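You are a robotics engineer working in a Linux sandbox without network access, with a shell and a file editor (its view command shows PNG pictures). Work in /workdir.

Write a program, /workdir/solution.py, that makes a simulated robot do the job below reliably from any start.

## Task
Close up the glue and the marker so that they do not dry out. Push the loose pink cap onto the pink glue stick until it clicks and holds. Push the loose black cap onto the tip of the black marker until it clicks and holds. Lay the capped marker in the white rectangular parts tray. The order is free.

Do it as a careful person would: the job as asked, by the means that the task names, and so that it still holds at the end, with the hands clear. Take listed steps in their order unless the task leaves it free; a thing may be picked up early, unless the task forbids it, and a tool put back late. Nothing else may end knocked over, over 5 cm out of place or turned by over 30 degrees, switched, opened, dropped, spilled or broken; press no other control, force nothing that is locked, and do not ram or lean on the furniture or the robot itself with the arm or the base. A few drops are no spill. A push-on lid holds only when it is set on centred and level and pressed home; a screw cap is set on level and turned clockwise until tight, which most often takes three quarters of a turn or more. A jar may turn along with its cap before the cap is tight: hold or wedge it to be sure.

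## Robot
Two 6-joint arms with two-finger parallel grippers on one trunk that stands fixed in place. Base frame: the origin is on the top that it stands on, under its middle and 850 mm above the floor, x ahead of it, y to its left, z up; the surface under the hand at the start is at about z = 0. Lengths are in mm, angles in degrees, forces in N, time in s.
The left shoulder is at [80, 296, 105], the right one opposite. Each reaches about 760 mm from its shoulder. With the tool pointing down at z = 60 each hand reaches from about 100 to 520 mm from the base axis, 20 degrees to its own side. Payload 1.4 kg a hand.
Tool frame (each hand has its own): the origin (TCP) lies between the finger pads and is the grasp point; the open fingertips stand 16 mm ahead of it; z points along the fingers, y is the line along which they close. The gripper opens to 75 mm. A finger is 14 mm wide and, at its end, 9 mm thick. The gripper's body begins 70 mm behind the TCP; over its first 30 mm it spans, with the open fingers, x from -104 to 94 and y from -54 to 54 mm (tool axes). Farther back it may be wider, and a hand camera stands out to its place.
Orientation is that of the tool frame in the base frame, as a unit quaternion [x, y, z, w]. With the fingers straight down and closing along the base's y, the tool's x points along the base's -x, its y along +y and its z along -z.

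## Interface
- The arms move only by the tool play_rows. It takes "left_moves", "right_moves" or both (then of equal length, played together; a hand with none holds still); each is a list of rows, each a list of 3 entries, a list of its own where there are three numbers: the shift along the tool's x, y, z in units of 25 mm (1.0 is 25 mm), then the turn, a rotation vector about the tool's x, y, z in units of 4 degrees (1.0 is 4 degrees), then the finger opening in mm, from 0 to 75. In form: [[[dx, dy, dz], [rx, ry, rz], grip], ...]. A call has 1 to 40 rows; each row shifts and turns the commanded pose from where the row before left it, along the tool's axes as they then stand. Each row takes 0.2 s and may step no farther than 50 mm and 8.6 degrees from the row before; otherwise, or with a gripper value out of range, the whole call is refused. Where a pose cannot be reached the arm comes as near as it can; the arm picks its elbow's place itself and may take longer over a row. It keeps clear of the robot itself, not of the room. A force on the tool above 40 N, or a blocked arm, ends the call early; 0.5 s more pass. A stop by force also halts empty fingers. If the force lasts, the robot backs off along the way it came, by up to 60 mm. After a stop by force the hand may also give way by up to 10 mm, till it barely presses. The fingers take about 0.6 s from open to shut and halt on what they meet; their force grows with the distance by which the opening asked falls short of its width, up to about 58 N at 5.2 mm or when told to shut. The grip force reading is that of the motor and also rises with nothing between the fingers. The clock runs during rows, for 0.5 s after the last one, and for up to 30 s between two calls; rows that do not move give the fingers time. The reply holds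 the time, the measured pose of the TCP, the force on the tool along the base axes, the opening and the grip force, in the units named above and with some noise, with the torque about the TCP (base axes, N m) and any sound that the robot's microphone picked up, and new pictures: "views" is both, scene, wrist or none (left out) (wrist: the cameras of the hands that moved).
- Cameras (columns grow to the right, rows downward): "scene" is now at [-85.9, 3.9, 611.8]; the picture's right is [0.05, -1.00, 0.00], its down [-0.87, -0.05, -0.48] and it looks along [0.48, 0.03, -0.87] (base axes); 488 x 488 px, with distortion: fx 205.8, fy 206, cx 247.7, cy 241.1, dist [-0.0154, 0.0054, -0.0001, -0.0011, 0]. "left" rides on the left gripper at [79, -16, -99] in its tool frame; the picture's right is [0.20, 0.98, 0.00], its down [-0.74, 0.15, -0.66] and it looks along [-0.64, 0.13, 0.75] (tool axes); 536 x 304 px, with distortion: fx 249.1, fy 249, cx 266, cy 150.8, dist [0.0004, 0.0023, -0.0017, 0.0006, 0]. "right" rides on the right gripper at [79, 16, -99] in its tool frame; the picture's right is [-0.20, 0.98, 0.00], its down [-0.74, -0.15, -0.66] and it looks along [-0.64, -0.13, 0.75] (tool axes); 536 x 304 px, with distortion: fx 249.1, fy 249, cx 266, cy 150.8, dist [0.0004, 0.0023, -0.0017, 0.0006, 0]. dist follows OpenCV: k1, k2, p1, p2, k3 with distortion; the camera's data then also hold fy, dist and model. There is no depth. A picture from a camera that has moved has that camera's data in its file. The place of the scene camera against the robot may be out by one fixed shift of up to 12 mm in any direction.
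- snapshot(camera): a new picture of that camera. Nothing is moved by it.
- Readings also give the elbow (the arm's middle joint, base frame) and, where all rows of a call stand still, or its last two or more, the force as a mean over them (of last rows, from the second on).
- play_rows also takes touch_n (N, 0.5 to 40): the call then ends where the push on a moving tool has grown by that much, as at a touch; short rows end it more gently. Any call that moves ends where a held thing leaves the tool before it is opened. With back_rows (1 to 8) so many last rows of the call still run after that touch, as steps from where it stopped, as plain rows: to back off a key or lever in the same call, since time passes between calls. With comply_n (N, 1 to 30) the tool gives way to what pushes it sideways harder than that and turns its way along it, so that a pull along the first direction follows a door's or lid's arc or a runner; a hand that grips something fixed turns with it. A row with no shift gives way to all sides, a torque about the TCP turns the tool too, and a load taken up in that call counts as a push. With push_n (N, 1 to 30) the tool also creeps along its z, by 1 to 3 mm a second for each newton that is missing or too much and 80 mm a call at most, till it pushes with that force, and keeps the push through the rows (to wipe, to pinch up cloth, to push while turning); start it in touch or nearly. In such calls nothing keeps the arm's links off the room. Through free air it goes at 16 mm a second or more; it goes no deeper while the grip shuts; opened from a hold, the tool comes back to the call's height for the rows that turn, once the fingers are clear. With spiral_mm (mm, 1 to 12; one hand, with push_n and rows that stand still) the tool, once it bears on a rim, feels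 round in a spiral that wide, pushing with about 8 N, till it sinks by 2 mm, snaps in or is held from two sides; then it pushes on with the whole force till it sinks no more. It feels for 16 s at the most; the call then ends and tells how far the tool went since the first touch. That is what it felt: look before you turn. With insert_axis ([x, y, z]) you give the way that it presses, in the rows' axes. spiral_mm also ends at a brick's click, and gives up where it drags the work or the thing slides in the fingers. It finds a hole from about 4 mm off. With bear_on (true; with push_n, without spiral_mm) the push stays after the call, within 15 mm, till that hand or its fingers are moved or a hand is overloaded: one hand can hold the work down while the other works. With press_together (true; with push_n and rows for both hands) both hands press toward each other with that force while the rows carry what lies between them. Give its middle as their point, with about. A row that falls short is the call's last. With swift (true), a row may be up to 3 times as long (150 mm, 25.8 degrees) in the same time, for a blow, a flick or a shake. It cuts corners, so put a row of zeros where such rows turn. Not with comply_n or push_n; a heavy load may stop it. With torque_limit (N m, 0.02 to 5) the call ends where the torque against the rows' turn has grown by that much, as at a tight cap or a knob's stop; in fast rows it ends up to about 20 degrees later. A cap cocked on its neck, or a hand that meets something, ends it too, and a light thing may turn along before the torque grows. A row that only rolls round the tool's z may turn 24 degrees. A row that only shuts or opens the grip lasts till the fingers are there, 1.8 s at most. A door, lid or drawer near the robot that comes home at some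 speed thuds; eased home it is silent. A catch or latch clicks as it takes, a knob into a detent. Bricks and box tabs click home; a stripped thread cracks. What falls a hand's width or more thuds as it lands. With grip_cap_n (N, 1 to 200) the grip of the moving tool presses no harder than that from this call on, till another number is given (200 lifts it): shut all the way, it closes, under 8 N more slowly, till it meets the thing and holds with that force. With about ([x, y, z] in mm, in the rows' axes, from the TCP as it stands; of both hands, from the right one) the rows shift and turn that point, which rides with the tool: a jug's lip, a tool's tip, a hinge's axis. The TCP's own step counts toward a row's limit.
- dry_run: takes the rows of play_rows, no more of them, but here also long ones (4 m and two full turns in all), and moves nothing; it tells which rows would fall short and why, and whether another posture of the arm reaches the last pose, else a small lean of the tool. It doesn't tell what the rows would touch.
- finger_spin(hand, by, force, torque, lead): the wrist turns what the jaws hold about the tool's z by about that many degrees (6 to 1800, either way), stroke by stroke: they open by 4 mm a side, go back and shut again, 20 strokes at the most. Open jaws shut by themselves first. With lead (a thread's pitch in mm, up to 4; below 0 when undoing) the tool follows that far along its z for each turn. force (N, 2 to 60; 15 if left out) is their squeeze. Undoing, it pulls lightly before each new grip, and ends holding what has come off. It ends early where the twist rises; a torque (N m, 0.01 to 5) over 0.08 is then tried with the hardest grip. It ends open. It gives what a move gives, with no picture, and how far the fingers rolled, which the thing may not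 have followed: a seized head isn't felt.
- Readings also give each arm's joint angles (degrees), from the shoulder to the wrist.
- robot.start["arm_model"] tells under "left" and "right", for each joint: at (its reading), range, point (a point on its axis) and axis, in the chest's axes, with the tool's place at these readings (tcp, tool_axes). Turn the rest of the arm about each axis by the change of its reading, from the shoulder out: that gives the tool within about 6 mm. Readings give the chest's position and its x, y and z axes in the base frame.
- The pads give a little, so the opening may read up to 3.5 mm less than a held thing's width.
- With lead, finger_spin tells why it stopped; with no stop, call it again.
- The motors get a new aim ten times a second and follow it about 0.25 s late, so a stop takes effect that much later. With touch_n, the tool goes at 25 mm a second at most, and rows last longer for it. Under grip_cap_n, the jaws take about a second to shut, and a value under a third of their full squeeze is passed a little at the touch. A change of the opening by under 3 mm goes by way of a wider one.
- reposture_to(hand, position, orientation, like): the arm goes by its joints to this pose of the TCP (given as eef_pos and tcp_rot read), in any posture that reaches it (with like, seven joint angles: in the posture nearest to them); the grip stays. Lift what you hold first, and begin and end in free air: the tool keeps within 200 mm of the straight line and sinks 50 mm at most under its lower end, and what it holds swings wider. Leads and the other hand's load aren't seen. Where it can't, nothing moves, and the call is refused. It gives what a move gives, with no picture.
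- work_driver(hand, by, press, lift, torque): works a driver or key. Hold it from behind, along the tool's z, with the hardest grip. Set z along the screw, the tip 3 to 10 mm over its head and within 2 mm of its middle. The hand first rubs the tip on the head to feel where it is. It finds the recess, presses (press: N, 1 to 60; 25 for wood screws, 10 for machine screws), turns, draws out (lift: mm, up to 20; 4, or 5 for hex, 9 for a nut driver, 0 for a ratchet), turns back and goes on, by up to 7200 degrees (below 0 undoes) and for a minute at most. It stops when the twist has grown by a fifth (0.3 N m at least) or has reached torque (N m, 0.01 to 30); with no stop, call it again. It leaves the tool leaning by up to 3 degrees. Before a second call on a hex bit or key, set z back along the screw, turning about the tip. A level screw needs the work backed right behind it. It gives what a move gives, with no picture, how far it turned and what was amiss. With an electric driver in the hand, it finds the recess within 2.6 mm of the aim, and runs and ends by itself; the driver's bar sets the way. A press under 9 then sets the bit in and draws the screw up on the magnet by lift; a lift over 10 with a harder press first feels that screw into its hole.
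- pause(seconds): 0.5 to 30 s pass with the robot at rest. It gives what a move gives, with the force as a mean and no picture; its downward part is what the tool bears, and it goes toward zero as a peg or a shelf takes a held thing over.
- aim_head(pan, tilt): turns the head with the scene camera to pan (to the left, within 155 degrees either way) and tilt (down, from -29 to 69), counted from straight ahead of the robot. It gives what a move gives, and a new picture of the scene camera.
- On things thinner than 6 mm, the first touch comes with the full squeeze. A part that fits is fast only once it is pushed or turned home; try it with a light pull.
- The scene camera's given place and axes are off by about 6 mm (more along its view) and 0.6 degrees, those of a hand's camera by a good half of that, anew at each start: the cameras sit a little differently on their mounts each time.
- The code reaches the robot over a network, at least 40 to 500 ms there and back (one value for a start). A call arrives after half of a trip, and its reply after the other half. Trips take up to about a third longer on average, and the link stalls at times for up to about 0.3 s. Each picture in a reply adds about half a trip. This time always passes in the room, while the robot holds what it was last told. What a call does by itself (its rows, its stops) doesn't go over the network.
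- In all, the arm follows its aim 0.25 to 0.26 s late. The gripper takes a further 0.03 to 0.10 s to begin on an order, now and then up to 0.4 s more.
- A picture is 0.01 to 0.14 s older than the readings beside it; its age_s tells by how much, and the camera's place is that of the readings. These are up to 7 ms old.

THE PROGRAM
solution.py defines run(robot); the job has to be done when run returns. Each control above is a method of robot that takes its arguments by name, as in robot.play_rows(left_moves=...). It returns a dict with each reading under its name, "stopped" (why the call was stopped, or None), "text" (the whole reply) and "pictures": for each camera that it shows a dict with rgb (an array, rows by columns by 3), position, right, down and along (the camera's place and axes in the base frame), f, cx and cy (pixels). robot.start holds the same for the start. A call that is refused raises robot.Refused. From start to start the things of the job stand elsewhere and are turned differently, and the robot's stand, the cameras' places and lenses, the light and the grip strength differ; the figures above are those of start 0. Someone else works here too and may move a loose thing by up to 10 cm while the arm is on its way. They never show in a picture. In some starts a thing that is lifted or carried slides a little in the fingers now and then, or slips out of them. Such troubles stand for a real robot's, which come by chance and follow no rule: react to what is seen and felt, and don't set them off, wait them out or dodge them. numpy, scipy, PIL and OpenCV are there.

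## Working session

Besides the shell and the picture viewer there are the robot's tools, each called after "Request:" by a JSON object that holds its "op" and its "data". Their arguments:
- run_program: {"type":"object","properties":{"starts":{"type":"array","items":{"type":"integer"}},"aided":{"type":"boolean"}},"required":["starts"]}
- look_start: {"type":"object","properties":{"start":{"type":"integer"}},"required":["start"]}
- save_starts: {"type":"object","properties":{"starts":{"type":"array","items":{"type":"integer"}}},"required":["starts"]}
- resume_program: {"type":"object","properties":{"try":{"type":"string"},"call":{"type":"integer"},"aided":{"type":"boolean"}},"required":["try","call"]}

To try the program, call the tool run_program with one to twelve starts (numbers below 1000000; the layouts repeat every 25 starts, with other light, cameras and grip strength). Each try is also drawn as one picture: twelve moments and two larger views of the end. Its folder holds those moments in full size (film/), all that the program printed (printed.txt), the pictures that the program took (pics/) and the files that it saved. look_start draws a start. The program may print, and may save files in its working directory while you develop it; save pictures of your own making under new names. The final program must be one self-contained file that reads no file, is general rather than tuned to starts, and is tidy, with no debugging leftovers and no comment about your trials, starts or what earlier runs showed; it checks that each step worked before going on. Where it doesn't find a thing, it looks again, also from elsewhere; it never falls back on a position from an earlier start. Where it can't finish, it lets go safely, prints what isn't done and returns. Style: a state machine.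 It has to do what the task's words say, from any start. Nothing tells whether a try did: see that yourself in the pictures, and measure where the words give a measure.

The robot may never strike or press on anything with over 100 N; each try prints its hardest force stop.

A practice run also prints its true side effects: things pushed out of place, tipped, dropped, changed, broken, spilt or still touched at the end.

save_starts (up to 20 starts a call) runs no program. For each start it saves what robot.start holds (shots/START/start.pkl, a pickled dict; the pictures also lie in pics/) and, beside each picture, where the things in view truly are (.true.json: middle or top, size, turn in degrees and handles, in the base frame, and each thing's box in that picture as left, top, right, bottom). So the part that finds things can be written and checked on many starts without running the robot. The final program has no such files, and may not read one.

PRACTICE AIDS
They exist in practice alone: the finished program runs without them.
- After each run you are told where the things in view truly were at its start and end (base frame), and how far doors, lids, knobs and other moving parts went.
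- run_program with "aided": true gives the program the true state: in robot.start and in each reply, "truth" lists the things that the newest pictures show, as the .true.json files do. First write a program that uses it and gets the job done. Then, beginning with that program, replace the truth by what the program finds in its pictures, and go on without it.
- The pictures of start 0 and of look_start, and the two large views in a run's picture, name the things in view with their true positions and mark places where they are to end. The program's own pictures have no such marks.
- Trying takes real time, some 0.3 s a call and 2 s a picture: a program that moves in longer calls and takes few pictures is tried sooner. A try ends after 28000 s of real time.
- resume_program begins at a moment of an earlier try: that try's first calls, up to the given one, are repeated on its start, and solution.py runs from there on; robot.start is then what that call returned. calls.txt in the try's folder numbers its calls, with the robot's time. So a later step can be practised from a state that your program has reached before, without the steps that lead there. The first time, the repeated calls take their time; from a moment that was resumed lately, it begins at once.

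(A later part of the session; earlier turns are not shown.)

```bash
cd /workdir && cat src/30_vision.py src/35_fit.py src/40_find.py
```

```text
# ---------------------------------------------------------------- cameras

# Edges of a finger as (x, distance out from its pad, z) in the tool frame.
FINGER = np.array([[5.42, 0.56, 16.85], [5.42, 2.96, 16.85], [5.97, 7.57, -11.17],
                   [6.66, 22.0, -47.2], [-7.66, 0.56, 18.46], [-59.2, 0.56, -55.0],
                   [7.0, 0.56, -65.0], [7.0, 25.0, -65.0], [-59.2, 12.0, -65.0],
                   [-7.66, 2.96, 18.46]])
FINGER_EDGES = ((0, 1, 0.5, 0.5, 1), (1, 2, 0.15, 0.9, 10), (2, 3, 0.08, 0.85, 14),
                (4, 0, 0.3, 0.7, 2), (5, 4, 0.45, 0.93, 14))


def finger_corners(opening, side):
    corners = FINGER.copy()
    corners[:, 1] = side * (opening / 2 + corners[:, 1])
    return corners


class View:
    """A picture with its lens. A hand's camera stands at tool @ mount."""

    def __init__(self, picture, hand=None, tool=None, mount=None, opening=None):
        self.rgb = np.asarray(picture["rgb"], np.float32)
        self.size = np.array(self.rgb.shape[1::-1])
        self.focus = np.array([picture["f"], picture.get("fy", picture["f"])], float)
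        self.centre = np.array([picture["cx"], picture["cy"]], float)
        self.dist = np.array(picture.get("dist", np.zeros(5)), float)
        u, _, vt = np.linalg.svd(np.column_stack([picture[k] for k in ("right", "down", "along")]))
        self.pose = frame(u @ vt, picture["position"])
        self.hand, self.tool, self.opening = hand, tool, opening
        if hand:
            self.mount = inverse(tool) @ self.pose if mount is None else mount
            self.pose = tool @ self.mount
        self.table = self._table_colour()
        self.even = self.rgb / self.table
        grey = self.even.mean(2)
        self.layers = {PLAIN: grey, DARK: grey, LIGHT: -grey,
                       PINK: self.even[..., 1] - self.even[..., 0]}

    def _table_colour(self):
        """The commonest light, nearly grey colour."""
        pixels = self.rgb[::4, ::4].reshape(-1, 3)
        pixels = pixels[np.ptp(pixels, axis=1) < 0.3 * pixels.max(1)]
        level = pixels.mean(1)
        return np.median(pixels[level > 0.7 * np.percentile(level, 90)], axis=0) + 1.0

    def project(self, points, pose=None):
        pose = self.pose if pose is None else pose
        seen = (np.asarray(points, float) - pose[:3, 3]) @ pose[:3, :3]
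        x, y = np.moveaxis(seen[..., :2] / np.maximum(seen[..., 2:], 5.0), -1, 0).clip(-3, 3)
        k1, k2, p1, p2, k3 = self.dist
        r2 = x * x + y * y
        swell = 1 + r2 * (k1 + r2 * (k2 + r2 * k3))
        bent = np.stack([x * swell + 2 * p1 * x * y + p2 * (r2 + 2 * x * x),
                         y * swell + p1 * (r2 + 2 * y * y) + 2 * p2 * x * y], -1)
        return bent * self.focus + self.centre

    def inside(self, pixels, margin=3):
        return ((pixels > margin) & (pixels < self.size - 1 - margin)).all(-1)

    def normals(self, points, tangents, outward, pose=None):
        """Pixels of edge points, and the edge's outward normals in the picture."""
        pixels = self.project(points, pose)
        along = unit(self.project(points + 0.1 * tangents, pose) - pixels)
        normal = np.column_stack([along[:, 1], -along[:, 0]])
        out = self.project(points + 0.1 * outward, pose) - pixels
        return pixels, normal * np.where((normal * out).sum(1) < 0, -1, 1)[:, None]

    def covered(self, points, radius):
        """Mask of the pixels that balls round the points cover."""
        mask = np.zeros(self.rgb.shape[:2], np.uint8)
        for (u, v), depth in zip(self.project(points), carry(inverse(self.pose), points)[:, 2]):
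            if depth > 20:
                cv2.circle(mask, (int(u), int(v)), int(self.focus[0] * radius / depth + 1), 1, -1)
        return mask > 0


def sample(image, pixels):
    """Bilinear values of an image at an array of pixels."""
    flat = np.asarray(pixels, np.float32).reshape(-1, 2)
    padded = np.resize(flat, (len(flat) // 1024 + 1, 1024, 2))
    values = cv2.remap(image, padded, None, cv2.INTER_LINEAR, borderMode=cv2.BORDER_REPLICATE)
    return values.reshape((-1,) + image.shape[2:])[:len(flat)].reshape(
        pixels.shape[:-1] + image.shape[2:])


def find_edges(view, pixels, normals, looks, reach):
    """Offsets along the normals to the best edge within reach, and its contrast."""
    steps = np.arange(-reach - 3, reach + 3.01, 0.25)
    sideways = np.column_stack([normals[:, 1], -normals[:, 0]])
    line = pixels[:, None] + normals[:, None] * steps[:, None]
    profile = np.zeros(line.shape[:2])
    for look in np.unique(looks):
        for slide in (-1.0, 0.0, 1.0):
            which = looks == look
            profile[which] += sample(view.layers[look],
                                     line[which] + slide * sideways[which, None]) / 3
    rise, steps = profile[:, 8:] - profile[:, :-8], steps[4:-4]
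    strength = np.where((looks == PLAIN)[:, None], np.abs(rise), rise)
    peaks = np.zeros(strength.shape, bool)
    peaks[:, 1:-1] = (strength[:, 1:-1] >= strength[:, 2:]) & (strength[:, 1:-1] > strength[:, :-2])
    merit = np.sqrt(np.clip(strength, 0, 0.4)) * np.exp(-0.5 * (steps / reach) ** 2)
    best = np.argmax(merit * (peaks & (np.abs(steps) <= reach)), axis=1)
    rows = np.arange(len(best))
    contrast = strength[rows, best] * (best > 0)
    rise = rise * np.sign(rise[rows, best])[:, None]
    weight = np.clip(rise - 0.7 * contrast[:, None], 0, None)
    weight *= np.abs(steps - steps[best][:, None]) <= 1.5
    return (weight * steps).sum(1) / (weight.sum(1) + 1e-9), contrast


def match_outline(view, pixels, normals, looks, reach, swing=0.0, zoom=0.0):
    """The outline shifted (px), turned (degrees) and zoomed to where the picture bears it out."""
    pad = reach + 2
    slopes = {}
    for look in np.unique(looks):
        smooth = np.subtract(*(cv2.GaussianBlur(view.layers[look], (0, 0), blur) for blur in (1.2, 4)))
        slopes[look] = [np.pad(cv2.Sobel(smooth, cv2.CV_32F, dx, 1 - dx) / 8, pad) for dx in (1, 0)]
    middle = pixels.mean(0)
    span = np.linalg.norm(pixels - middle, axis=1).max()
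    shifts = np.arange(-reach, reach + 1)
    nearness = 1 - 0.1 * (shifts[:, None] ** 2 + shifts ** 2) / reach ** 2

    def spread(limit, step):
        count = int(limit / step + 0.5)
        return np.arange(-count, count + 1) * step

    best = (-1.0, pixels)
    for angle, growth in itertools.product(spread(swing, np.degrees(2.5 / span)),
                                           spread(zoom, max(0.025, 2.5 / span))):
        rot = turn(Z * angle)[:2, :2]
        moved = (pixels - middle) @ rot.T * (1 + growth) + middle
        score = np.zeros((len(shifts),) * 2, np.float32)
        for (u, v), (nx, ny), look in zip(np.round(moved).astype(int), normals @ rot.T, looks):
            if 0 <= u < view.size[0] and 0 <= v < view.size[1]:
                gx, gy = (s[v + 2:v + 2 * pad - 1, u + 2:u + 2 * pad - 1] for s in slopes[look])
                across = gx * nx + gy * ny
                across = np.abs(across) if look == PLAIN else across
                clean = np.maximum(across - np.abs(gx * ny - gy * nx), 0)
                score += clean / (clean + (0.012 if look in (PLAIN, LIGHT) else 0.025))
        score *= nearness
        row, column = np.unravel_index(score.argmax(), score.shape)
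        if score.max() > best[0]:
            best = (score.max(), moved + [shifts[column], shifts[row]])
    return best[1]


def refine(misfit, x, sigma, weights, tolerance, expected=0.0):
    """Robust Gauss-Newton steps on misfit(x), with x drawn to what is expected by its sigma."""
    for _ in range(3):
        residual = misfit(x)
        slope = np.array([misfit(x + 1e-3 * e) - residual for e in np.eye(len(x))]).T / 1e-3
        w = weights / (1 + (residual / tolerance) ** 2)
        x = x - np.linalg.solve(slope.T @ (slope * w[:, None]) + np.diag(sigma ** -2.0),
                                slope.T @ (w * residual) + (x - expected) / sigma ** 2)
    return x


def calibrate_mount(views):
    """Where a hand's camera sits on its tool, from the outline of its own fingers.

    Returns the mount and the share of the outline that was found.
    """
    outlines = []
    for view in views:
        parts = []
        for side in (1, -1):
            corners = finger_corners(view.opening, side)
            for a, b, first, last, count in FINGER_EDGES:
                if a >= 4 and side * view.mount[1, 3] > 0 and view.opening < 45:
                    continue
                edge = corners[b] - corners[a]
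                out = Z if a == 0 else side * Y * (1 if a < 4 else -1)
                parts.append((corners[a] + np.linspace(first, last, count)[:, None] * edge,
                              np.tile(unit(edge), (count, 1)), np.tile(out, (count, 1))))
        outlines.append([np.concatenate(column) for column in zip(*parts)])

    def mount(x):
        return frame(turn(x[3:]) @ views[0].mount[:3, :3], views[0].mount[:3, 3] + x[:3])

    x, sigma = np.zeros(6), np.array([3.0, 3.0, 3.0, 0.3, 0.3, 0.3])
    for reach in (None, 6, 3, 2, 2):
        found = []
        for view, (points, tangents, outward) in zip(views, outlines):
            pixels, normals = view.normals(points, tangents, outward, mount(x))
            looks = np.full(len(points), DARK)
            if reach is None:
                edges, good = match_outline(view, pixels, normals, looks, 22), looks > 0
            else:
                shift, contrast = find_edges(view, pixels, normals, looks, reach)
                edges, good = pixels + normals * shift[:, None], contrast > 0.12
            found.append((view, points, edges, normals, good))

        def misfit(x):
            return np.concatenate([((view.project(points, mount(x)) - edges) * normals).sum(1)
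                                   for view, points, edges, normals, _ in found])

        good = np.concatenate([f[4] for f in found])
        x = refine(misfit, x, sigma, good * (0.2 if reach is None else 10.0), (reach or 20) / 4)
    return mount(x), np.mean(good & (np.abs(misfit(x)) < 0.7))


# ---------------------------------------------------------------- fitting things to pictures

ARM_DOUBT = np.array([10.0, 10.0, 7.0, 2.5, 2.5, 2.5])
ON_TABLE = np.array([5.0, 5.0, 0.3, 0.3, 0.3, 10.0])
IN_HAND = np.array([3.0, 0.6, 3.0, 1.0, 6.0, 1.0])


def erred(tool, error):
    """The true pose of a tool that is off its reading by a shift and a turn."""
    return frame(turn(error[3:]) @ tool[:3, :3], tool[:3, 3] + error[:3])


class Thing:
    """A shape with its pose: in the tool frame of the hand that holds it, or in the base frame."""

    def __init__(self, shape, pose, hand=None):
        self.shape, self.pose, self.hand = shape, pose, hand

    @property
    def axis(self):
        return self.pose[..., :3, 2]

    @property
    def upright(self):
        return np.all(np.abs(self.axis[..., 2]) > 0.7)

    def point(self, height):
        return self.pose[..., :3, 3] + height * self.axis

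    @property
    def middle(self):
        return self.point(self.shape.length / 2)

    def surface(self):
        return carry(self.pose, self.shape.surface())

    def distance(self, points):
        return self.shape.distance(carry(inverse(self.pose), points))

    def corrected(self, x):
        pivot = np.zeros(3) if self.hand else self.middle
        return Thing(self.shape, shifted(swung(self.pose, turn(x[3:]), pivot), x[:3]), self.hand)


class Fit:
    """Poses of things and of the hands that see them, fitted together to the edges in the views.

    doubt is how far (mm) the things may lie from where they are expected, and errors how far
    each hand was last found from its reading. Afterwards tools are the true tool poses, things
    the corrected things, placed the same in the base frame, and support[hand, i] the share of
    thing i's visible outline that this hand's view bears out.
    """

    def __init__(self, views, things, doubt, errors, others=()):
        self.views, self.given, self.others = views, things, others
        self.sigma = np.concatenate([ARM_DOUBT] * len(views)
                                    + [IN_HAND if t.hand else ON_TABLE for t in things])
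        x = np.concatenate([errors[view.hand] for view in views] + [np.zeros(6)] * len(things))
        pairs = list(itertools.product(range(len(views)), range(len(things))))
        pairs.sort(key=lambda pair: things[pair[1]].hand != views[pair[0]].hand)
        self.found, start = {}, x
        for rough, (v, t) in itertools.product((doubt, 12, 5) if doubt > 12 else (doubt,), pairs):
            own = things[t].hand == views[v].hand
            self._gather(x, v, t, doubt=min(rough, 6) if own else rough)
            x = refine(self._misfit, x, self.sigma, 0.1 * self._weights(), 3.0, start)
        for near in (4, 2.5, 1.5, 1.5):
            for v, t in pairs:
                self._gather(x, v, t, near=near)
            x = refine(self._misfit, x, self.sigma, 3.0 * self._weights(), near / 3)
        self.errors = {view.hand: x[6 * v:6 * v + 6] for v, view in enumerate(views)}
        self.tools, self.things, self.placed = self._unpack(x)
        self.support, self.count = {}, {}
        for (v, t), (points, edges, normals, weights) in self.found.items():
            pixels = views[v].project(carry(self.placed[t].pose, points), self._eye(self.tools, v))
            good = (np.abs(((pixels - edges) * normals).sum(1)) < 0.8) & (weights > 0.2)
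            self.support[views[v].hand, t] = good.sum() / max(len(good), 1)
            self.count[views[v].hand, t] = int(good.sum())

    def _unpack(self, x):
        blocks = x.reshape(-1, 6)
        tools = {view.hand: erred(view.tool, block) for view, block in zip(self.views, blocks)}
        things = [t.corrected(b) for t, b in zip(self.given, blocks[len(self.views):])]
        placed = [Thing(t.shape, tools[t.hand] @ t.pose) if t.hand else t for t in things]
        return tools, things, placed

    def _eye(self, tools, v):
        return tools[self.views[v].hand] @ self.views[v].mount

    def _gather(self, x, v, t, near=None, doubt=None):
        """Pair the visible outline of thing t with places in view v, as a whole or edge by edge."""
        tools, _, placed = self._unpack(x)
        view, eye, pose = self.views[v], self._eye(tools, v), placed[t].pose
        local_eye = carry(inverse(pose), eye[:3, 3])
        points, tangents, outward, looks = placed[t].shape.outline(local_eye)
        world = carry(pose, points)
        pixels, normals = view.normals(world, tangents @ pose[:3, :3].T,
                                       outward @ pose[:3, :3].T, eye)
        hidden = placed[t].shape.hides(local_eye, points, -0.2)
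        for other in placed[:t] + placed[t + 1:] + list(self.others):
            back = inverse(other.pose)
            hidden |= other.shape.hides(carry(back, eye[:3, 3]), carry(back, world), 1.0)
        for holder in self.views:
            back = inverse(tools[holder.hand])
            hidden |= fingers_hide(holder.opening, carry(back, eye[:3, 3]), carry(back, world))
        keep = ~hidden & view.inside(pixels)
        points, pixels, normals, looks = points[keep], pixels[keep], normals[keep], looks[keep]
        if len(points) < 4:
            self.found[v, t] = (points, pixels, normals, np.zeros(len(points)))
        elif doubt:
            share = doubt / np.linalg.norm(placed[t].middle - eye[:3, 3])
            swing = 2 + doubt / (8 if placed[t].upright else 2)
            edges = match_outline(view, pixels, normals, looks,
                                  int(min(3 + share * view.focus[0], 70)), swing, 0.7 * share)
            self.found[v, t] = (points, edges, normals, np.ones(len(points)))
        else:
            shift, contrast = find_edges(view, pixels, normals, looks, near)
            floor = np.where(np.isin(looks, (PLAIN, LIGHT)), 0.05, 0.12)
            self.found[v, t] = (points, pixels + normals * shift[:, None], normals,
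                                np.clip(contrast, 0, None) ** 2 / (contrast ** 2 + floor ** 2))

    def _weights(self):
        return np.concatenate([found[3] for found in self.found.values()])

    def _misfit(self, x):
        tools, _, placed = self._unpack(x)
        return np.concatenate([
            ((self.views[v].project(carry(placed[t].pose, points), self._eye(tools, v)) - edges)
             * normals).sum(1) for (v, t), (points, edges, normals, _) in self.found.items()])


def fingers_hide(opening, eye, points, grow=1.0):
    """Which of the points the fingers hide from eye; all in the tool frame."""
    share = np.linspace(0, 1, 60) ** 1.5
    x, y, z = np.moveaxis(points[:, None] + share[:, None] * (eye - points)[:, None], -1, 0)
    out = np.abs(y) - opening / 2
    finger = ((z < 18 + grow) & (z > -65) & (x < 7 + grow) & (x > -8 - grow + 0.7 * (z - 18))
              & (out > 0.5 - grow) & (out < np.interp(z, (-50, -11, 18), (25, 7.6, 3)) + grow))
    body = (z <= -58) & (z > -170) & (x < 10) & (x > -100) & (np.abs(y) < 56)
    return (finger | body).any(1)


# ---------------------------------------------------------------- finding things on the table

CELL = 3.0
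GROUND = np.stack(np.meshgrid(np.arange(30, 700, CELL), np.arange(-480, 480, CELL), [8.0],
                              indexing="ij"), -1)[:, :, 0]
COLOUR = {PLAIN: (1.0, 1.0, 1.0), DARK: (0.2, 0.2, 0.2), PINK: (1.22, 0.47, 0.6)}


def unlike(seen, expected):
    """From 0 to 1, how much two colours differ; both are relative to the table's."""
    red, green, blue = np.moveaxis(seen - expected, -1, 0)
    return np.minimum(np.sqrt(((red + green + blue) / 1.2) ** 2 + ((red - green) / 0.7) ** 2
                              + ((blue - green) / 0.28) ** 2), 1.0)


class Sight:
    """A picture of the table, searched for things. hidden marks the pixels that show the arms."""

    def __init__(self, view, hidden, bases):
        self.view, self.eye = view, view.pose[:3, 3]
        self.hidden, self.bases = hidden.astype(np.float32), bases
        pixels = view.project(GROUND)
        self.open = self.shows(pixels) & ~self.at_base(GROUND)
        plan = sample(view.even, pixels)
        table = self.open & (plan.mean(2) > 0.6) & (np.ptp(plan, axis=2) < 0.2)
        weight = table[..., None].astype(np.float32)
        self.level = ((cv2.blur(plan * weight, (61, 61)) + 0.02)
                      / (cv2.blur(weight, (61, 61))[..., None] + 0.02))
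        self.plan = plan / self.level

    def shows(self, pixels):
        return self.view.inside(pixels) & (sample(self.hidden, pixels) < 0.5)

    def at_base(self, points):
        """Which points lie at the plate that an arm stands on."""
        return np.any([(np.abs(points - base)[..., :2] < (115, 175)).all(-1)
                       for base in self.bases], axis=0)

    def find(self, shape):
        """Likely poses of a shape as (merit, thing), the best first; a merit of 1 is perfect."""
        if shape is TRAY:
            return self._find_tray()
        start, end, _, look = max((s for s in shape.sections if s[3] != PLAIN),
                                  key=lambda s: (s[3] == PINK, s[1] - s[0]))
        key = (start + end) / 2
        found = []
        for cell in self._blobs(look):
            for upright in (True, False):
                height = key if upright else shape.radius
                ray = GROUND[cell] - self.eye
                place = self.eye + ray * (height - self.eye[2]) / ray[2]
                best = np.zeros(3)
                for shifts, yaws in (((-4, 0, 4), np.arange(0, 360, 8)), ((-4, -2, 0, 2, 4), (-3, 0, 3))):
                    trials = best + list(itertools.product(shifts, shifts, [0] if upright else yaws))
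                    axes = np.tile(Z, (len(trials), 1)) if upright else heading(trials[:, 2])
                    feet = place + trials * (1, 1, 0) - key * axes
                    merit = self._merit(shape, feet, axes, self.level[cell])
                    i = merit.argmax()
                    best = trials[i]
                found.append((merit[i], Thing(shape, axis_frame(axes[i], feet[i]))))
        return sorted(found, key=lambda entry: -entry[0])

    def _blobs(self, look):
        """Cells at the middle of small dark or pink patches."""
        red, green, blue = np.moveaxis(self.plan, -1, 0)
        if look == PINK:
            mark = np.minimum(red - green, 4 * (blue - green)).clip(0, 1)
        else:
            mark = (1 - self.plan.max(2)).clip(0, 1)
        near = cv2.GaussianBlur(mark, (0, 0), 1.8)
        far = cv2.GaussianBlur(mark, (0, 0), 7)
        peak = (near - far) * self.open * (far < 0.4)
        cells = np.argwhere((peak >= cv2.dilate(peak, np.ones((5, 5)))) & (peak > 0.1))
        return sorted(map(tuple, cells), key=lambda cell: far[cell] - peak[cell])[:30]

    def _merit(self, shape, feet, axes, level):
        """How well the colours on and round the shape fit, for each foot and axis."""
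        ray = unit(self.eye - feet - shape.length / 2 * axes)
        front = unit(across(ray, axes))
        side = np.cross(axes, front)
        on, expected, weights, beside = [], [], [], []
        for start, end, radius, look in shape.sections:
            count = int((end - start) / 8) + 1
            for height in start + (np.arange(count) + 0.5) * (end - start) / count:
                centre = feet + height * axes
                beside += [centre + sign * (radius + 6) * side for sign in (1, -1)]
                for angle in np.radians((-45, 0, 45) if radius > 5 else (0,)):
                    normal = front * np.cos(angle) + side * np.sin(angle)
                    shade = np.interp(normal[:, 2], (-1, 0, 1), (0.3, 0.68, 1.1))
                    on.append(centre + radius * normal)
                    expected.append(times(shade ** (0.5 if look == PINK else 1), np.array(COLOUR[look])))
                    weights.append(count ** -0.5)
        onward, facing = unit(across(axes, ray)), np.abs(dot(axes, ray))
        for height, sign, section in ((0, -1, 0), (shape.length, 1, -1)):
            reach = sign * (6 + facing * shape.sections[section][2])
            beside += [feet + height * axes + times(reach, onward) + slide * side for slide in (-4, 4)]
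        on, beside = (sample(self.view.even, self.view.project(p)) / level for p in (on, beside))
        expected, weights = np.array(expected), np.array(weights)
        gain = weights @ (unlike(on, 1.0) - unlike(on, expected)) / (weights @ unlike(expected, 1.0))
        return gain - (unlike(beside, 0.97) ** 2).mean(0)

    def _find_tray(self):
        """The tray shows as a thin dark rectangle round a light floor."""
        grey = self.plan.mean(2)
        lines = cv2.morphologyEx(grey, cv2.MORPH_BLACKHAT, np.ones((5, 5))).clip(0, 0.2) * 5
        floor = ((grey > 0.97) & (np.ptp(self.plan, axis=2) < 0.2)).astype(np.float32)
        cells = (np.indices((67, 67, 1)).transpose(1, 2, 3, 0)[:, :, 0] - (33, 33, 0)) * CELL
        best = (-1.0, None)
        for yaw in range(0, 180, 3):
            beyond = (np.abs(cells @ about(Z, yaw))[..., :2] - (Tray.OUTER + Tray.INNER) / 2).max(2)
            rim, inside = np.exp(-0.5 * (beyond / 2.5) ** 2), 1.0 * (beyond < -8)
            merit = (cv2.filter2D(lines * self.open, -1, rim / rim.sum())
                     * cv2.filter2D(floor, -1, inside / inside.sum()))
            cell = np.unravel_index(merit.argmax(), merit.shape)
            if merit[cell] > best[0]:
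                best = (merit[cell], Thing(TRAY, frame(about(Z, yaw), GROUND[cell] * (1, 1, 0))))
        return [best]
```

```bash
cd /workdir && cat src/50_arm.py src/55_rig.py src/60_space.py; echo ------; ls src; head -30 src/60_plan.py; cat dev/build.py
```

```text
# ---------------------------------------------------------------- arms

DOWN = np.diag([-1.0, 1.0, -1.0])
LINK = 55.0  # radius of the arm round its spine
STIFFNESS = np.array([300.0, 300.0, 300.0, 22.0, 12.0, 12.0])  # of the joints, N m per radian


def attitude(yaw, pitch=0.0, lean=0.0):
    """Fingers down, camera at the back as seen along yaw; pitch tips the fingers forward."""
    return about(Z, yaw) @ about(-Y, pitch) @ about(X, lean) @ DOWN


def spin(axis, radians):
    return Rotation.from_rotvec(np.outer(radians, axis))


def angle_about(axis, a, b):
    return np.arctan2(np.cross(a, b) @ axis, dot(a, b) - (a @ axis) * (b @ axis))


class Chain:
    """Kinematics of one arm: a base joint, three parallel joints, a tilt and a roll."""

    def __init__(self, model, chest):
        used = [i for i, (low, high) in enumerate(model["range"]) if high > low]
        self.zero = np.array(model["at"], float)[used]
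        self.range = np.array(model["range"], float)[used]
        self.points = np.array(model["point"], float)[used] + chest
        self.axes = unit(np.array(model["axis"], float)[used])
        u, _, vt = np.linalg.svd(np.array(model["tool_axes"], float).T)
        self.home = frame(u @ vt, np.array(model["tcp"]) + chest)
        self.base = self.points[0] * (1, 1, 0)

    def _moves(self, angles):
        """How each link has moved from where the model shows it."""
        moves = [np.eye(4)]
        for point, axis, angle in zip(self.points, self.axes, np.transpose(angles - self.zero)):
            moves.append(moves[-1] @ pinned(about(axis, angle), point, point))
        return moves[1:]

    def pose(self, angles):
        return self._moves(angles)[-1] @ self.home

    def spine(self, angles):
        """Points along the middle of the upper arm, the forearm and the wrist."""
        _, shoulder, elbow, wrist, tilt, _ = map(carry, self._moves(angles), self.points)
        centres = [a + share * (b - a) for a, b in ((shoulder, elbow), (elbow, wrist))
                   for share in (0.25, 0.5, 0.75, 1.0)]
        return np.stack(centres + [tilt], -2)

    def braced(self, pose, point, force):
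        """The command under which the soft joints stay at pose and push with a force (N).

        The force and the point where it acts are given in the tool frame.
        """
        angles = self.solve(pose)[0][0]
        place, push = carry(pose, point), pose[:3, :3] @ force
        torques = [np.cross(move[:3, :3] @ axis, (place - carry(move, at)) / 1000) @ push
                   for move, axis, at in zip(self._moves(angles), self.axes, self.points)]
        return pose @ inverse(self.pose(angles)) @ self.pose(angles + np.degrees(torques / STIFFNESS))

    def solve(self, poses):
        """Joint angles for each pose, and the degrees left to the nearest joint limit."""
        move = np.reshape(poses, (-1, 4, 4)) @ inverse(self.home)
        base, shoulder, elbow, wrist, tilt_point, roll_point = self.points
        up, side, _, _, tilt_axis, roll_axis = self.axes
        cross = roll_point + roll_axis * ((tilt_point - roll_point) @ roll_axis)
        goal = carry(move, cross)
        swing = angle_about(up, cross - base, goal - base)
        goal = spin(up, -swing).apply(goal - base) + base
        rest = spin(up, -swing) * Rotation.from_matrix(move[:, :3, :3])
        pointing = rest.apply(roll_axis)
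        sense = np.sign(np.cross(tilt_axis, roll_axis) @ side)
        tilt = sense * (np.arcsin((pointing @ side).clip(-1, 1)) - np.arcsin(roll_axis @ side))
        pitch = angle_about(side, spin(tilt_axis, tilt).apply(roll_axis), pointing)
        roll = angle_about(roll_axis, side,
                           (spin(tilt_axis, -tilt) * spin(side, -pitch) * rest).apply(side))
        span = goal - spin(side, pitch).apply(cross - wrist) - shoulder
        upper, fore = elbow - shoulder, wrist - elbow
        cosine = (dot(span, span) - upper @ upper - fore @ fore) / (2 * norm(upper) * norm(fore))
        bent = angle_about(side, upper, fore)
        bend = np.sign(bent) * np.arccos(cosine.clip(-1, 1)) - bent
        lift = angle_about(side, upper + spin(side, bend).apply(fore), span)
        angles = self.zero + np.degrees([swing, lift, bend, pitch - lift - bend, tilt, roll]).T
        middle = self.range.mean(1)
        angles = (angles - middle + 180) % 360 - 180 + middle
        room = np.minimum(angles - self.range[:, 0], self.range[:, 1] - angles).min(1)
        straight = np.degrees(np.arccos(cosine.clip(-1, 1))) - 60 * (cosine - 1).clip(0)
        return angles, np.minimum(room, straight - 15)


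def hand_points(hand, opening):
    """Points on the outside of a hand, in its tool frame."""
    points = []
    for z in (17, 10, 2, -8, -20, -34, -48, -62):
        far = np.interp(z, (-62, -45, -20, 17), (-100, -60, -34, -8))
        thick = np.interp(z, (-50, -11, 17), (25, 9, 5))
        for x in np.linspace(7, far, int((7 - far) / 16) + 2):
            out = opening / 2 + thick * (1 if z > -12 else max(0.4, 1 + x / 100))
            points += [(x, s * y, z) for s in (1, -1) for y in (opening / 2, out)]
    points += itertools.product(np.linspace(-104, 12, 7), np.linspace(-54, 54, 7), [-66])
    points += itertools.product(np.linspace(-104, 12, 4), np.linspace(-54, 54, 4), [-95])
    for x, y, z in itertools.product((62, 79, 96), (-18, 0, 18), (-84, -118)):
        points.append((x, y - 16 * SIDE[hand], z))
    points += [(x, -16 * SIDE[hand], -122) for x in (0, 20, 40)]
    for angle, z in itertools.product(range(0, 360, 45), (-125, -160, -195)):
        points.append(heading(angle) * 36 + (-44, 0, z))
    return np.array(points, float)


class Setback(Exception):
    """A step did not work out."""


def line(start, goal, step=40.0, sweep=7.0):
    """Poses in even steps along the straight way from start to goal."""
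    count = max(norm(goal[:3, 3] - start[:3, 3]) / step,
                norm(turn_vector(goal[:3, :3] @ start[:3, :3].T)) / sweep)
    count = int(count) + 1
    return [between(start, goal, (i + 1) / count) for i in range(count)]


class Rig:
    """The robot's arms and cameras, with what was last asked of them and last read."""

    def __init__(self, robot):
        self.robot, self.reply = robot, robot.start
        chest = np.array(robot.start["chest position"], float)
        self.chains = {hand: Chain(robot.start["arm_model"][hand], chest) for hand in HANDS}
        self.command = {hand: self.tool(hand) for hand in HANDS}
        self.grip = {hand: min(self.opening(hand), 75.0) for hand in HANDS}
        self.mounts = dict.fromkeys(HANDS)
        self.errors = {hand: np.zeros(6) for hand in HANDS}

    def tool(self, hand):
        return frame(Rotation.from_quat(self.reply[hand + "_tcp_rot"]).as_matrix(),
                     self.reply[hand + "_eef_pos"])

    def true_tool(self, hand):
        return erred(self.tool(hand), self.errors[hand])

    def opening(self, hand):
        return float(self.reply[hand + "_opening"])

    def heard_click(self):
        return any(line.startswith("heard") and ("snap" in line or "click" in line)
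                   for line in self.reply["text"].splitlines())

    def view(self, camera):
        picture = self.robot.snapshot(camera=camera)["pictures"][camera]
        if camera not in HANDS:
            return View(picture)
        return View(picture, camera, self.tool(camera), self.mounts[camera], self.opening(camera))

    def play(self, paths):
        """Lead each hand through its poses; a hand with fewer waits at its last."""
        count = max(len(path) for path in paths.values())
        for first in range(0, count, 40):
            self.reply = self.robot.play_rows(**{
                hand + "_moves": [self._row(hand, path[min(i, len(path) - 1)])
                                  for i in range(first, min(first + 40, count))]
                for hand, path in paths.items()})
            if self.reply["stopped"] or "out of reach" in self.reply["text"]:
                self.command.update({hand: self.tool(hand) for hand in paths})
                raise Setback(f"a move ended early ({self.reply['stopped'] or 'out of reach'})")

    def _row(self, hand, pose):
        step = inverse(self.command[hand]) @ pose
        self.command[hand] = pose
        return [(step[:3, 3] / 25).tolist(), (turn_vector(step[:3, :3]) / 4).tolist(),
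                float(self.grip[hand])]

    def move(self, hand, *poses, step=35.0):
        legs = zip((self.command[hand], *poses), poses)
        self.play({hand: [pose for start, goal in legs for pose in line(start, goal, step)]})

    def set_grip(self, hand, opening):
        self.grip[hand] = opening
        self.play({hand: [self.command[hand]]})

    def aimed(self, hand, goal):
        """The command that brings the true tool to goal."""
        return self.command[hand] @ inverse(self.true_tool(hand)) @ goal

    def steer(self, hand, goal, within=1.0, step=12.0):
        """Bring the true tool to goal, making up for what the soft joints fall short."""
        for _ in range(3):
            self.move(hand, self.aimed(hand, goal), step=step)
            if norm(self.true_tool(hand)[:3, 3] - goal[:3, 3]) < within:
                break


# ---------------------------------------------------------------- free space
# A margin of 1 is ample room; at 0 there is none.

AMPLE_ANGLE, AMPLE_GAP = 14.0, 25.0  # to a joint's limit, to an obstacle
VOXELS = np.stack(np.meshgrid(np.arange(100, 621, 8.0), np.arange(-520, 521, 8.0),
                              np.arange(4, 160, 10.0), indexing="ij"), -1)
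POLE = np.array([(-5 - 0.21 * z, 0, z) + 26 * heading(angle)
                 for z in range(0, 520, 12) for angle in range(0, 360, 30)])
SPHERE = np.array([np.sqrt(1 - z * z) * heading(137.5 * i) + z * Z
                   for i, z in enumerate(np.linspace(-0.98, 0.98, 60))])


class Clutter:
    """Where other things may stand: as high as their outlines in the head's pictures allow.

    Red parts lie flat and the green pallet is low; what is blue or dark may be tall.
    """

    def __init__(self):
        self.marked = np.zeros(VOXELS.shape[:3], bool)

    def update(self, sight, things):
        red, green, blue = np.moveaxis(sight.view.even, -1, 0)
        dark = sight.view.even.max(2) < 0.3
        tall = np.select([red > 1.6 * green + 0.1, green > 1.4 * blue + 0.1,
                          dark | (blue > 1.4 * red + 0.1)], [8.0, 58.0, 160.0]).astype(np.float32)
        tall = cv2.morphologyEx(tall, cv2.MORPH_CLOSE, np.ones((21, 21)))
        pixels = sight.view.project(VOXELS)
        seen = sight.shows(pixels)
        self.marked[seen] = (sample(tall, pixels) > VOXELS[..., 2])[seen]
        floor = VOXELS[:, :, 0]
        self.marked[sight.at_base(floor)] = False
        for thing in things:
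            self.marked[thing.distance(floor) < 28] = False

    def points(self):
        return VOXELS[np.logical_and.accumulate(self.marked, axis=2)]


def nearest(tree, points, limit=50):
    """For each set of points, the least distance to those of a tree, up to a limit."""
    return tree.query(points, distance_upper_bound=limit)[0].min(-1).clip(None, limit)


def narrowed(margin, judge):
    """The margins, lowered by a costlier judge of those that still leave room."""
    live = np.flatnonzero(margin > 0)
    if len(live):
        margin[live] = np.minimum(margin[live], judge(live))
    return margin


class Space:
    """The room that one arm has. points ride on its tool; those marked low may near the table."""

    def __init__(self, chain, points, low, obstacles):
        self.chain, self.points, self.low, self.tree = chain, points, low, cKDTree(obstacles)

    def clearance(self, angles):
        """The least gap between the arm and anything else, for each set of joint angles."""
        points = carry(self.chain.pose(angles), self.points)
        to_base = np.maximum(norm((points - self.chain.base)[..., :2]) - 55, points[..., 2] - 160)
        return np.min([nearest(self.tree, points), points[:, ~self.low, 2].min(1), to_base.min(1),
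                       nearest(self.tree, self.chain.spine(angles)[:, 3:], 100) - LINK], axis=0)

    def reach(self, *stages):
        """The margin to the joints' limits over some stages, each a stack of poses."""
        return np.min([self.chain.solve(poses)[1] for poses in stages], axis=0) / AMPLE_ANGLE

    def narrow(self, margin, *stages):
        """The margins, lowered by the reach and the clearance at these stages."""
        margin = np.minimum(margin, self.reach(*stages))
        for poses in stages:
            narrowed(margin, lambda i: self.clearance(self.chain.solve(poses[i])[0]) / AMPLE_GAP)
        return margin


class Pair:
    """The room that the two arms leave each other, and each other's cameras."""

    def __init__(self, rig, openings):
        self.chains, self.eyes = rig.chains, {hand: rig.mounts[hand][:3, 3] for hand in HANDS}
        self.trees = {hand: cKDTree(hand_points(hand, openings[hand])) for hand in HANDS}

    def _gap(self, hand, poses, points, limit=50):
        return nearest(self.trees[hand], carry(inverse(poses[hand]), points), limit)

    def clearance(self, poses):
        spines = {hand: chain.spine(chain.solve(poses[hand])[0])
                  for hand, chain in self.chains.items()}
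        gaps = [self._gap("right", poses, carry(poses["left"], self.trees["left"].data)),
                norm(spines["left"][:, None] - spines["right"][:, :, None]).min((1, 2)) - 2 * LINK]
        gaps += [self._gap(hand, poses, spines[OTHER[hand]], 100) - LINK for hand in HANDS]
        return np.min(gaps, axis=0)

    def sight(self, poses, target, axis):
        """The margin by which both cameras see a point on an axis, from above and two sides."""
        rays = {hand: carry(poses[hand], self.eyes[hand]) - target for hand in HANDS}
        sides = [unit(across(ray, axis)) for ray in rays.values()]
        margins = [norm(np.cross(*sides)) / 0.4 - 1]
        for hand, ray in rays.items():
            way = target[..., None, :] + np.linspace(0.15, 1, 16)[:, None] * ray[:, None]
            margins += [unit(ray)[:, 2] / 0.35, self._gap(OTHER[hand], poses, way) / 8 - 0.5]
        return np.min(margins, axis=0)


------
00_head.py
10_geometry.py
20_shapes.py
30_vision.py
35_fit.py
40_find.py
50_arm.py
55_rig.py
60_plan.py
60_space.py
65_plan.py
70_skills.py
80_job.py
# ---------------------------------------------------------------- free space

AMPLE_ANGLE, AMPLE_GAP = 14.0, 25.0  # to a joint's limit and to an obstacle: a margin of 1
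VOXELS = np.stack(np.meshgrid(np.arange(100, 621, 8.0), np.arange(-520, 521, 8.0),
                              np.arange(4, 160, 10.0), indexing="ij"), -1)
POLE = np.array([(-5 - 0.21 * z, 0, z) + 26 * heading(angle)
                 for z in range(0, 520, 12) for angle in range(0, 360, 30)])
SPHERE = np.array([np.sqrt(1 - z * z) * heading(137.5 * i) + z * Z
                   for i, z in enumerate(np.linspace(-0.98, 0.98, 60))])


class Clutter:
    """Where other things may stand: as high as their outlines in the head's pictures allow.

    Red parts lie flat and the green pallet is low; what is blue or dark may be tall.
    """

    def __init__(self):
        self.marked = np.zeros(VOXELS.shape[:3], bool)

    def update(self, sight, things):
        red, green, blue = np.moveaxis(sight.view.even, -1, 0)
        dark = sight.view.even.max(2) < 0.3
        tall = np.select([red > 1.6 * green + 0.1, green > 1.4 * blue + 0.1,
                          dark | (blue > 1.4 * red + 0.1)], [8.0, 58.0, 160.0]).astype(np.float32)
        tall = cv2.morphologyEx(tall, cv2.MORPH_CLOSE, np.ones((7, 7)))
        pixels = sight.view.project(VOXELS)
        seen = sight.shows(pixels)
        self.marked[seen] = (sample(tall, pixels) > VOXELS[..., 2])[seen]
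        floor = VOXELS[:, :, 0]
import sys, glob
files = sorted(glob.glob('/workdir/src/*.py')) + ['/workdir/dev/%s.py' % a for a in sys.argv[1:]]
open('/workdir/solution.py', 'w').write(''.join(open(f).read() for f in files).rstrip('\n') + '\n')
```

```bash
cd /workdir && cat src/65_plan.py
```

```text
# ---------------------------------------------------------------- planning

RANDOM = np.random.default_rng(0)
ENOUGH = 0.3  # the least margin of a plan that is carried out
SLACK = 22.0  # how much wider than a thing the fingers open

# Poses on the way to a grasp, in the frame of the tool at the grasp.
NEAR, BACK, LOOK = offset((0, 0, -35)), offset((0, 0, -70)), offset((35, 0, -110))

# Where along its axis a thing is gripped, and the slant (least, best, most) that its working end
# then has: the angle from the fingers' direction toward the hand's camera.
Grip = collections.namedtuple("Grip", "station sense slants")
GRIPS = {GLUE_CAP: Grip(25, -1, (18, 27, 68)), MARKER_CAP: Grip(25, -1, (18, 30, 68)),
         MARKER: Grip(76, 1, (82, 98, 114)), CLOSED_MARKER: Grip(64, 1, (-180, 105, 180)),
         GLUE: Grip(42, 1, (84, 95, 115)), CLOSED_GLUE: Grip(91, -1, (18, 27, 68))}

# A cap, its body and the two as one. The cap's mouth sits at seat along the body, and it goes
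# on if it is no more than play off centre.
Closure = collections.namedtuple("Closure", "cap body closed seat play")
GLUE_CLOSURE = Closure(GLUE_CAP, GLUE, CLOSED_GLUE, 66.5, 1.6)
MARKER_CLOSURE = Closure(MARKER_CAP, MARKER, CLOSED_MARKER, 93.0, 0.9)
STAND_OFF = 32.0  # between a cap's mouth and its body's tip, before they have been measured

Plan = collections.namedtuple("Plan", "margin pose")


def search(rate, *spans, count=900, rounds=5):
    """The best-rated point within the spans and its rating, by sampling ever closer round it."""
    low, high = np.transpose(spans)
    points = RANDOM.uniform(low, high, (count, len(spans)))
    for step in range(rounds):
        merit = rate(*points.T)
        best = points[np.argsort(-merit)[:8]]
        scatter = RANDOM.normal(size=(min(count // 3, 400), len(spans))) * (high - low) / 10
        points = np.vstack([best, best[RANDOM.integers(8, size=len(scatter))]
                            + scatter * 0.6 ** step]).clip(low, high)
    return merit.max(), best[:1].T


def lying(shape, middle, yaw, incline=0.0):
    axis = about(Z, yaw) @ about(-Y, incline) @ X
    return Thing(shape, axis_frame(axis, middle - shape.length / 2 * axis, Z))


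class Planner:
    """Chooses poses and ways that leave the arms ample room among the things as last seen."""

    def __init__(self, rig, things):
        self.rig, self.things, self.clutter = rig, things, Clutter()

    def load(self, hand):
        return next((thing for thing in self.things.values() if thing.hand == hand), None)

    def _load_points(self, hand):
        load = self.load(hand)
        return load.surface() if load else np.zeros((0, 3))

    def arm(self, hand, pose):
        """The spine of an arm, and points on its hand and load, with its tool at pose."""
        chain = self.rig.chains[hand]
        points = np.vstack([hand_points(hand, self.rig.opening(hand)), self._load_points(hand)])
        return chain.spine(chain.solve(pose)[0][0]), carry(pose, points)

    def _obstacles(self, skip=None):
        return np.vstack([POLE, self.clutter.points()]
                         + [thing.surface() for shape, thing in self.things.items()
                            if not thing.hand and shape is not skip])

    def _work_space(self, hand, opening, extra, skip=None):
        """For work near the table, with the other arm out of the way."""
        points = np.vstack([hand_points(hand, opening), extra])
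        low = (points[:, 2] > -12) | (np.arange(len(points)) >= len(points) - len(extra))
        return Space(self.rig.chains[hand], points, low, self._obstacles(skip))

    def route(self, hand, goal):
        """The poses of a way to goal, bent round what is in between; None if there is none."""
        chain, other = self.rig.chains[hand], OTHER[hand]
        spine, points = self.arm(other, self.rig.tool(other))
        obstacles = [self._obstacles(), points, (spine[:, None] + LINK * SPHERE).reshape(-1, 3)]
        own = self.arm(hand, np.eye(4))[1]
        space = Space(chain, own, np.zeros(len(own), bool), np.vstack(obstacles))
        ends = chain.solve([self.rig.command[hand], goal])[0]
        share = np.linspace(0, 1, 20)[:, None]
        first, last = space.clearance(ends)
        wanted = np.minimum(first + 200 * share, last + 200 * (1 - share)).clip(None, 38)[:, 0]

        def way(*bends, share=share):
            bend = np.sin(np.pi * share).clip(0) ** 0.8 * np.transpose(bends)[:, None]
            return (ends[0] + share * (ends[1] - ends[0]) + bend).clip(*(chain.range + (1, -1)).T)

        def gaps(*bends):
            return space.clearance(way(*bends).reshape(-1, 6)).reshape(-1, len(share))

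        def rate(*bends):
            lack = (wanted - gaps(*bends)).clip(0)
            return -lack.max(1) - lack.mean(1) - norm(np.transpose(bends)) / 8

        bends = np.zeros((6, 1))
        if rate(*bends) < -6:
            bends = max((rate(*bends)[0], bends), search(rate, *[(-35, 35)] * 6, count=90),
                        key=lambda found: found[0])[1]
        if gaps(*bends).min() < min(6, first - 2):
            return None
        count = int((np.abs(ends[1] - ends[0]) + 2 * np.abs(bends[:, 0])).max() / 3.5) + 2
        poses = chain.pose(way(*bends, share=np.linspace(0, 1, count)[:, None])[0])
        return [*poses[1:-1], goal]

    def _grasping(self, shape, hand, slants):
        """A function that gives the grasps of a thing at some yaws and pitches, with margins."""
        station, sense, (least, best, most) = GRIPS[shape]
        least, most = slants or (least, most)
        sight_line = np.outer(np.linspace(0.3, 1, 6), self.rig.mounts[hand][:3, 3])
        space = self._work_space(hand, 2 * shape.radius + SLACK, sight_line, skip=shape)

        def grasps(thing, yaw, pitch):
            if not thing.upright:
                yaw = bearing(thing.axis) + 180 * (yaw > 0)
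            depth = 8 if thing.upright else 19 - shape.radius
            poses = pinned(attitude(yaw, pitch), depth * Z, thing.point(station))
            end = sense * thing.axis
            slant = np.degrees(np.arctan2(dot(end, poses[:, :3, 0]), dot(end, poses[:, :3, 2])))
            margin = np.where((least <= slant) & (slant <= most), 1.0, -9.0)
            margin = space.narrow(margin, poses, poses @ NEAR, poses @ LOOK)
            return margin - np.minimum(np.abs(slant - best), 30) / 150, poses
        return grasps

    def grasp(self, thing, hand, slants=None):
        grasps = self._grasping(thing.shape, hand, slants)
        margin, best = search(lambda *p: grasps(thing, *p)[0], (-180, 180), (-32, 46))
        return Plan(margin, grasps(thing, *best)[1][0])

    def setting(self, hand, upright, taker=None):
        """A tool pose that sets the hand's load on the table, where the taker can grasp it."""
        load = self.load(hand)
        space = self._work_space(hand, 2 * load.shape.radius + SLACK, load.surface())
        grasps = taker and self._grasping(load.shape, taker, None)

        def settings(x, y, yaw, *grasp):
            place = times(x, X) + times(y, Y)
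            thing = (Thing(load.shape, frame(about(Z, yaw), place)) if upright
                     else lying(load.shape, place + load.shape.radius * Z, yaw))
            poses = thing.pose @ inverse(load.pose)
            margin = grasps(thing, *grasp)[0] if taker else np.ones(len(x))
            margin = space.narrow(margin, poses, poses @ NEAR, poses @ LOOK)
            return margin - norm(place - (290, 0, 0)) / 1500, poses

        margin, best = search(lambda *p: settings(*p)[0], (170, 420), (-220, 260), (-180, 180),
                              (-180, 180), (-32, 46), count=6000)
        return Plan(margin, settings(*best)[1][0])

    def laying(self, hand):
        """A tool pose that holds the hand's load just over the floor of the tray."""
        load, tray = self.load(hand), self.things[TRAY]
        radius, half = load.shape.radius, load.shape.length / 2
        space = self._work_space(hand, 2 * radius + SLACK / 2, np.zeros((0, 3)))

        def layings(x, y, yaw, incline, roll, drop):
            height = Tray.FLOOR + radius + drop + half * np.abs(np.sin(np.radians(incline)))
            thing = lying(load.shape, np.column_stack([x, y, height]), yaw, incline)
            poses = tray.pose @ thing.pose @ frame(about(Z, roll), 0 * Z) @ inverse(load.pose)
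            spare = Tray.spare(thing)
            tips = carry(poses, space.points[space.low])[..., 2].min(1) - Tray.FLOOR
            margin = np.minimum(spare / 10, tips + 0.5).clip(None, 1)
            margin = space.narrow(margin, poses, poses @ NEAR, poses @ LOOK)
            return margin - (height - Tray.FLOOR - radius) / 40, poses

        margin, best = search(lambda *p: layings(*p)[0], (-5, 5), (-15, 15), (-180, 180),
                              (-8, 8), (-40, 40), (1, 12), count=5000, rounds=7)
        return Plan(margin, layings(*best)[1][0])

    def meeting(self, closure):
        """Tool poses at which the cap stands off the tip of its body, seen by both cameras.

        A body that is held comes to meet the cap. One that stands is watched by the free hand.
        """
        cap, body = self.things[closure.cap], self.things[closure.body]
        hand, other, tip = cap.hand, OTHER[cap.hand], body.shape.length
        openings = {hand: 2 * cap.shape.radius + SLACK, other: self.rig.opening(other)}
        pair = Pair(self.rig, {side: self.rig.opening(side) for side in HANDS})
        spaces = {hand: self._work_space(hand, openings[hand], cap.surface(), skip=body.shape),
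                  other: self._work_space(other, openings[other], self._load_points(other))}
        eye = self.rig.mounts[other][:3, 3]

        def held(x, y, z, yaw, incline, roll):
            poses = (lying(body.shape, np.column_stack([x, y, z]), yaw, incline).pose
                     @ frame(about(Z, roll), 0 * Z))
            return poses, poses @ inverse(body.pose), z / 1000

        def standing(yaw, pitch, lean, reach, dip):
            rot = attitude(yaw, pitch, lean)
            aim = eye - times(reach, about(Y, dip) @ unit(eye))
            return body.pose, frame(rot, body.point(tip) - dot(rot, aim[:, None])), reach / 500

        def meetings(roll, *where):
            place, other_poses, cost = (held if body.hand else standing)(*where)
            far, seated = ({other: other_poses,
                            hand: place @ frame(about(Z, roll), height * Z) @ inverse(cap.pose)}
                           for height in (tip + STAND_OFF, closure.seat))
            target = np.broadcast_to(carry(place, closure.seat * Z), (len(roll), 3))
            axis = np.broadcast_to(place[..., :3, 2], target.shape)
            margin = np.minimum(spaces[other].reach(other_poses), 1)
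            margin = np.minimum(margin, spaces[hand].reach(far[hand], seated[hand]))

            def some(poses, i):
                return {side: poses[side][i] for side in HANDS}

            narrowed(margin, lambda i: pair.sight(some(seated, i), target[i], axis[i]))
            narrowed(margin, lambda i: pair.clearance(some(far, i)) / AMPLE_GAP)
            narrowed(margin, lambda i: pair.clearance(some(seated, i)) / (AMPLE_GAP / 2))
            margin = spaces[other].narrow(margin, other_poses)
            margin = spaces[hand].narrow(margin, far[hand], seated[hand], seated[hand] @ BACK)
            return margin - cost, far, cost

        spans = ([(220, 420), (-130, 130), (70, 200), (-180, 180), (-40, 50), (-100, 100)]
                 if body.hand else [(-130, 130), (10, 48), (-25, 25), (160, 300), (-12, 12)])
        _, best = search(lambda *p: meetings(*p)[0], (-180, 180), *spans, count=20000, rounds=9)
        merit, far, cost = meetings(*best)
        return Plan((merit + cost)[0], {side: far[side][0] for side in HANDS})
```

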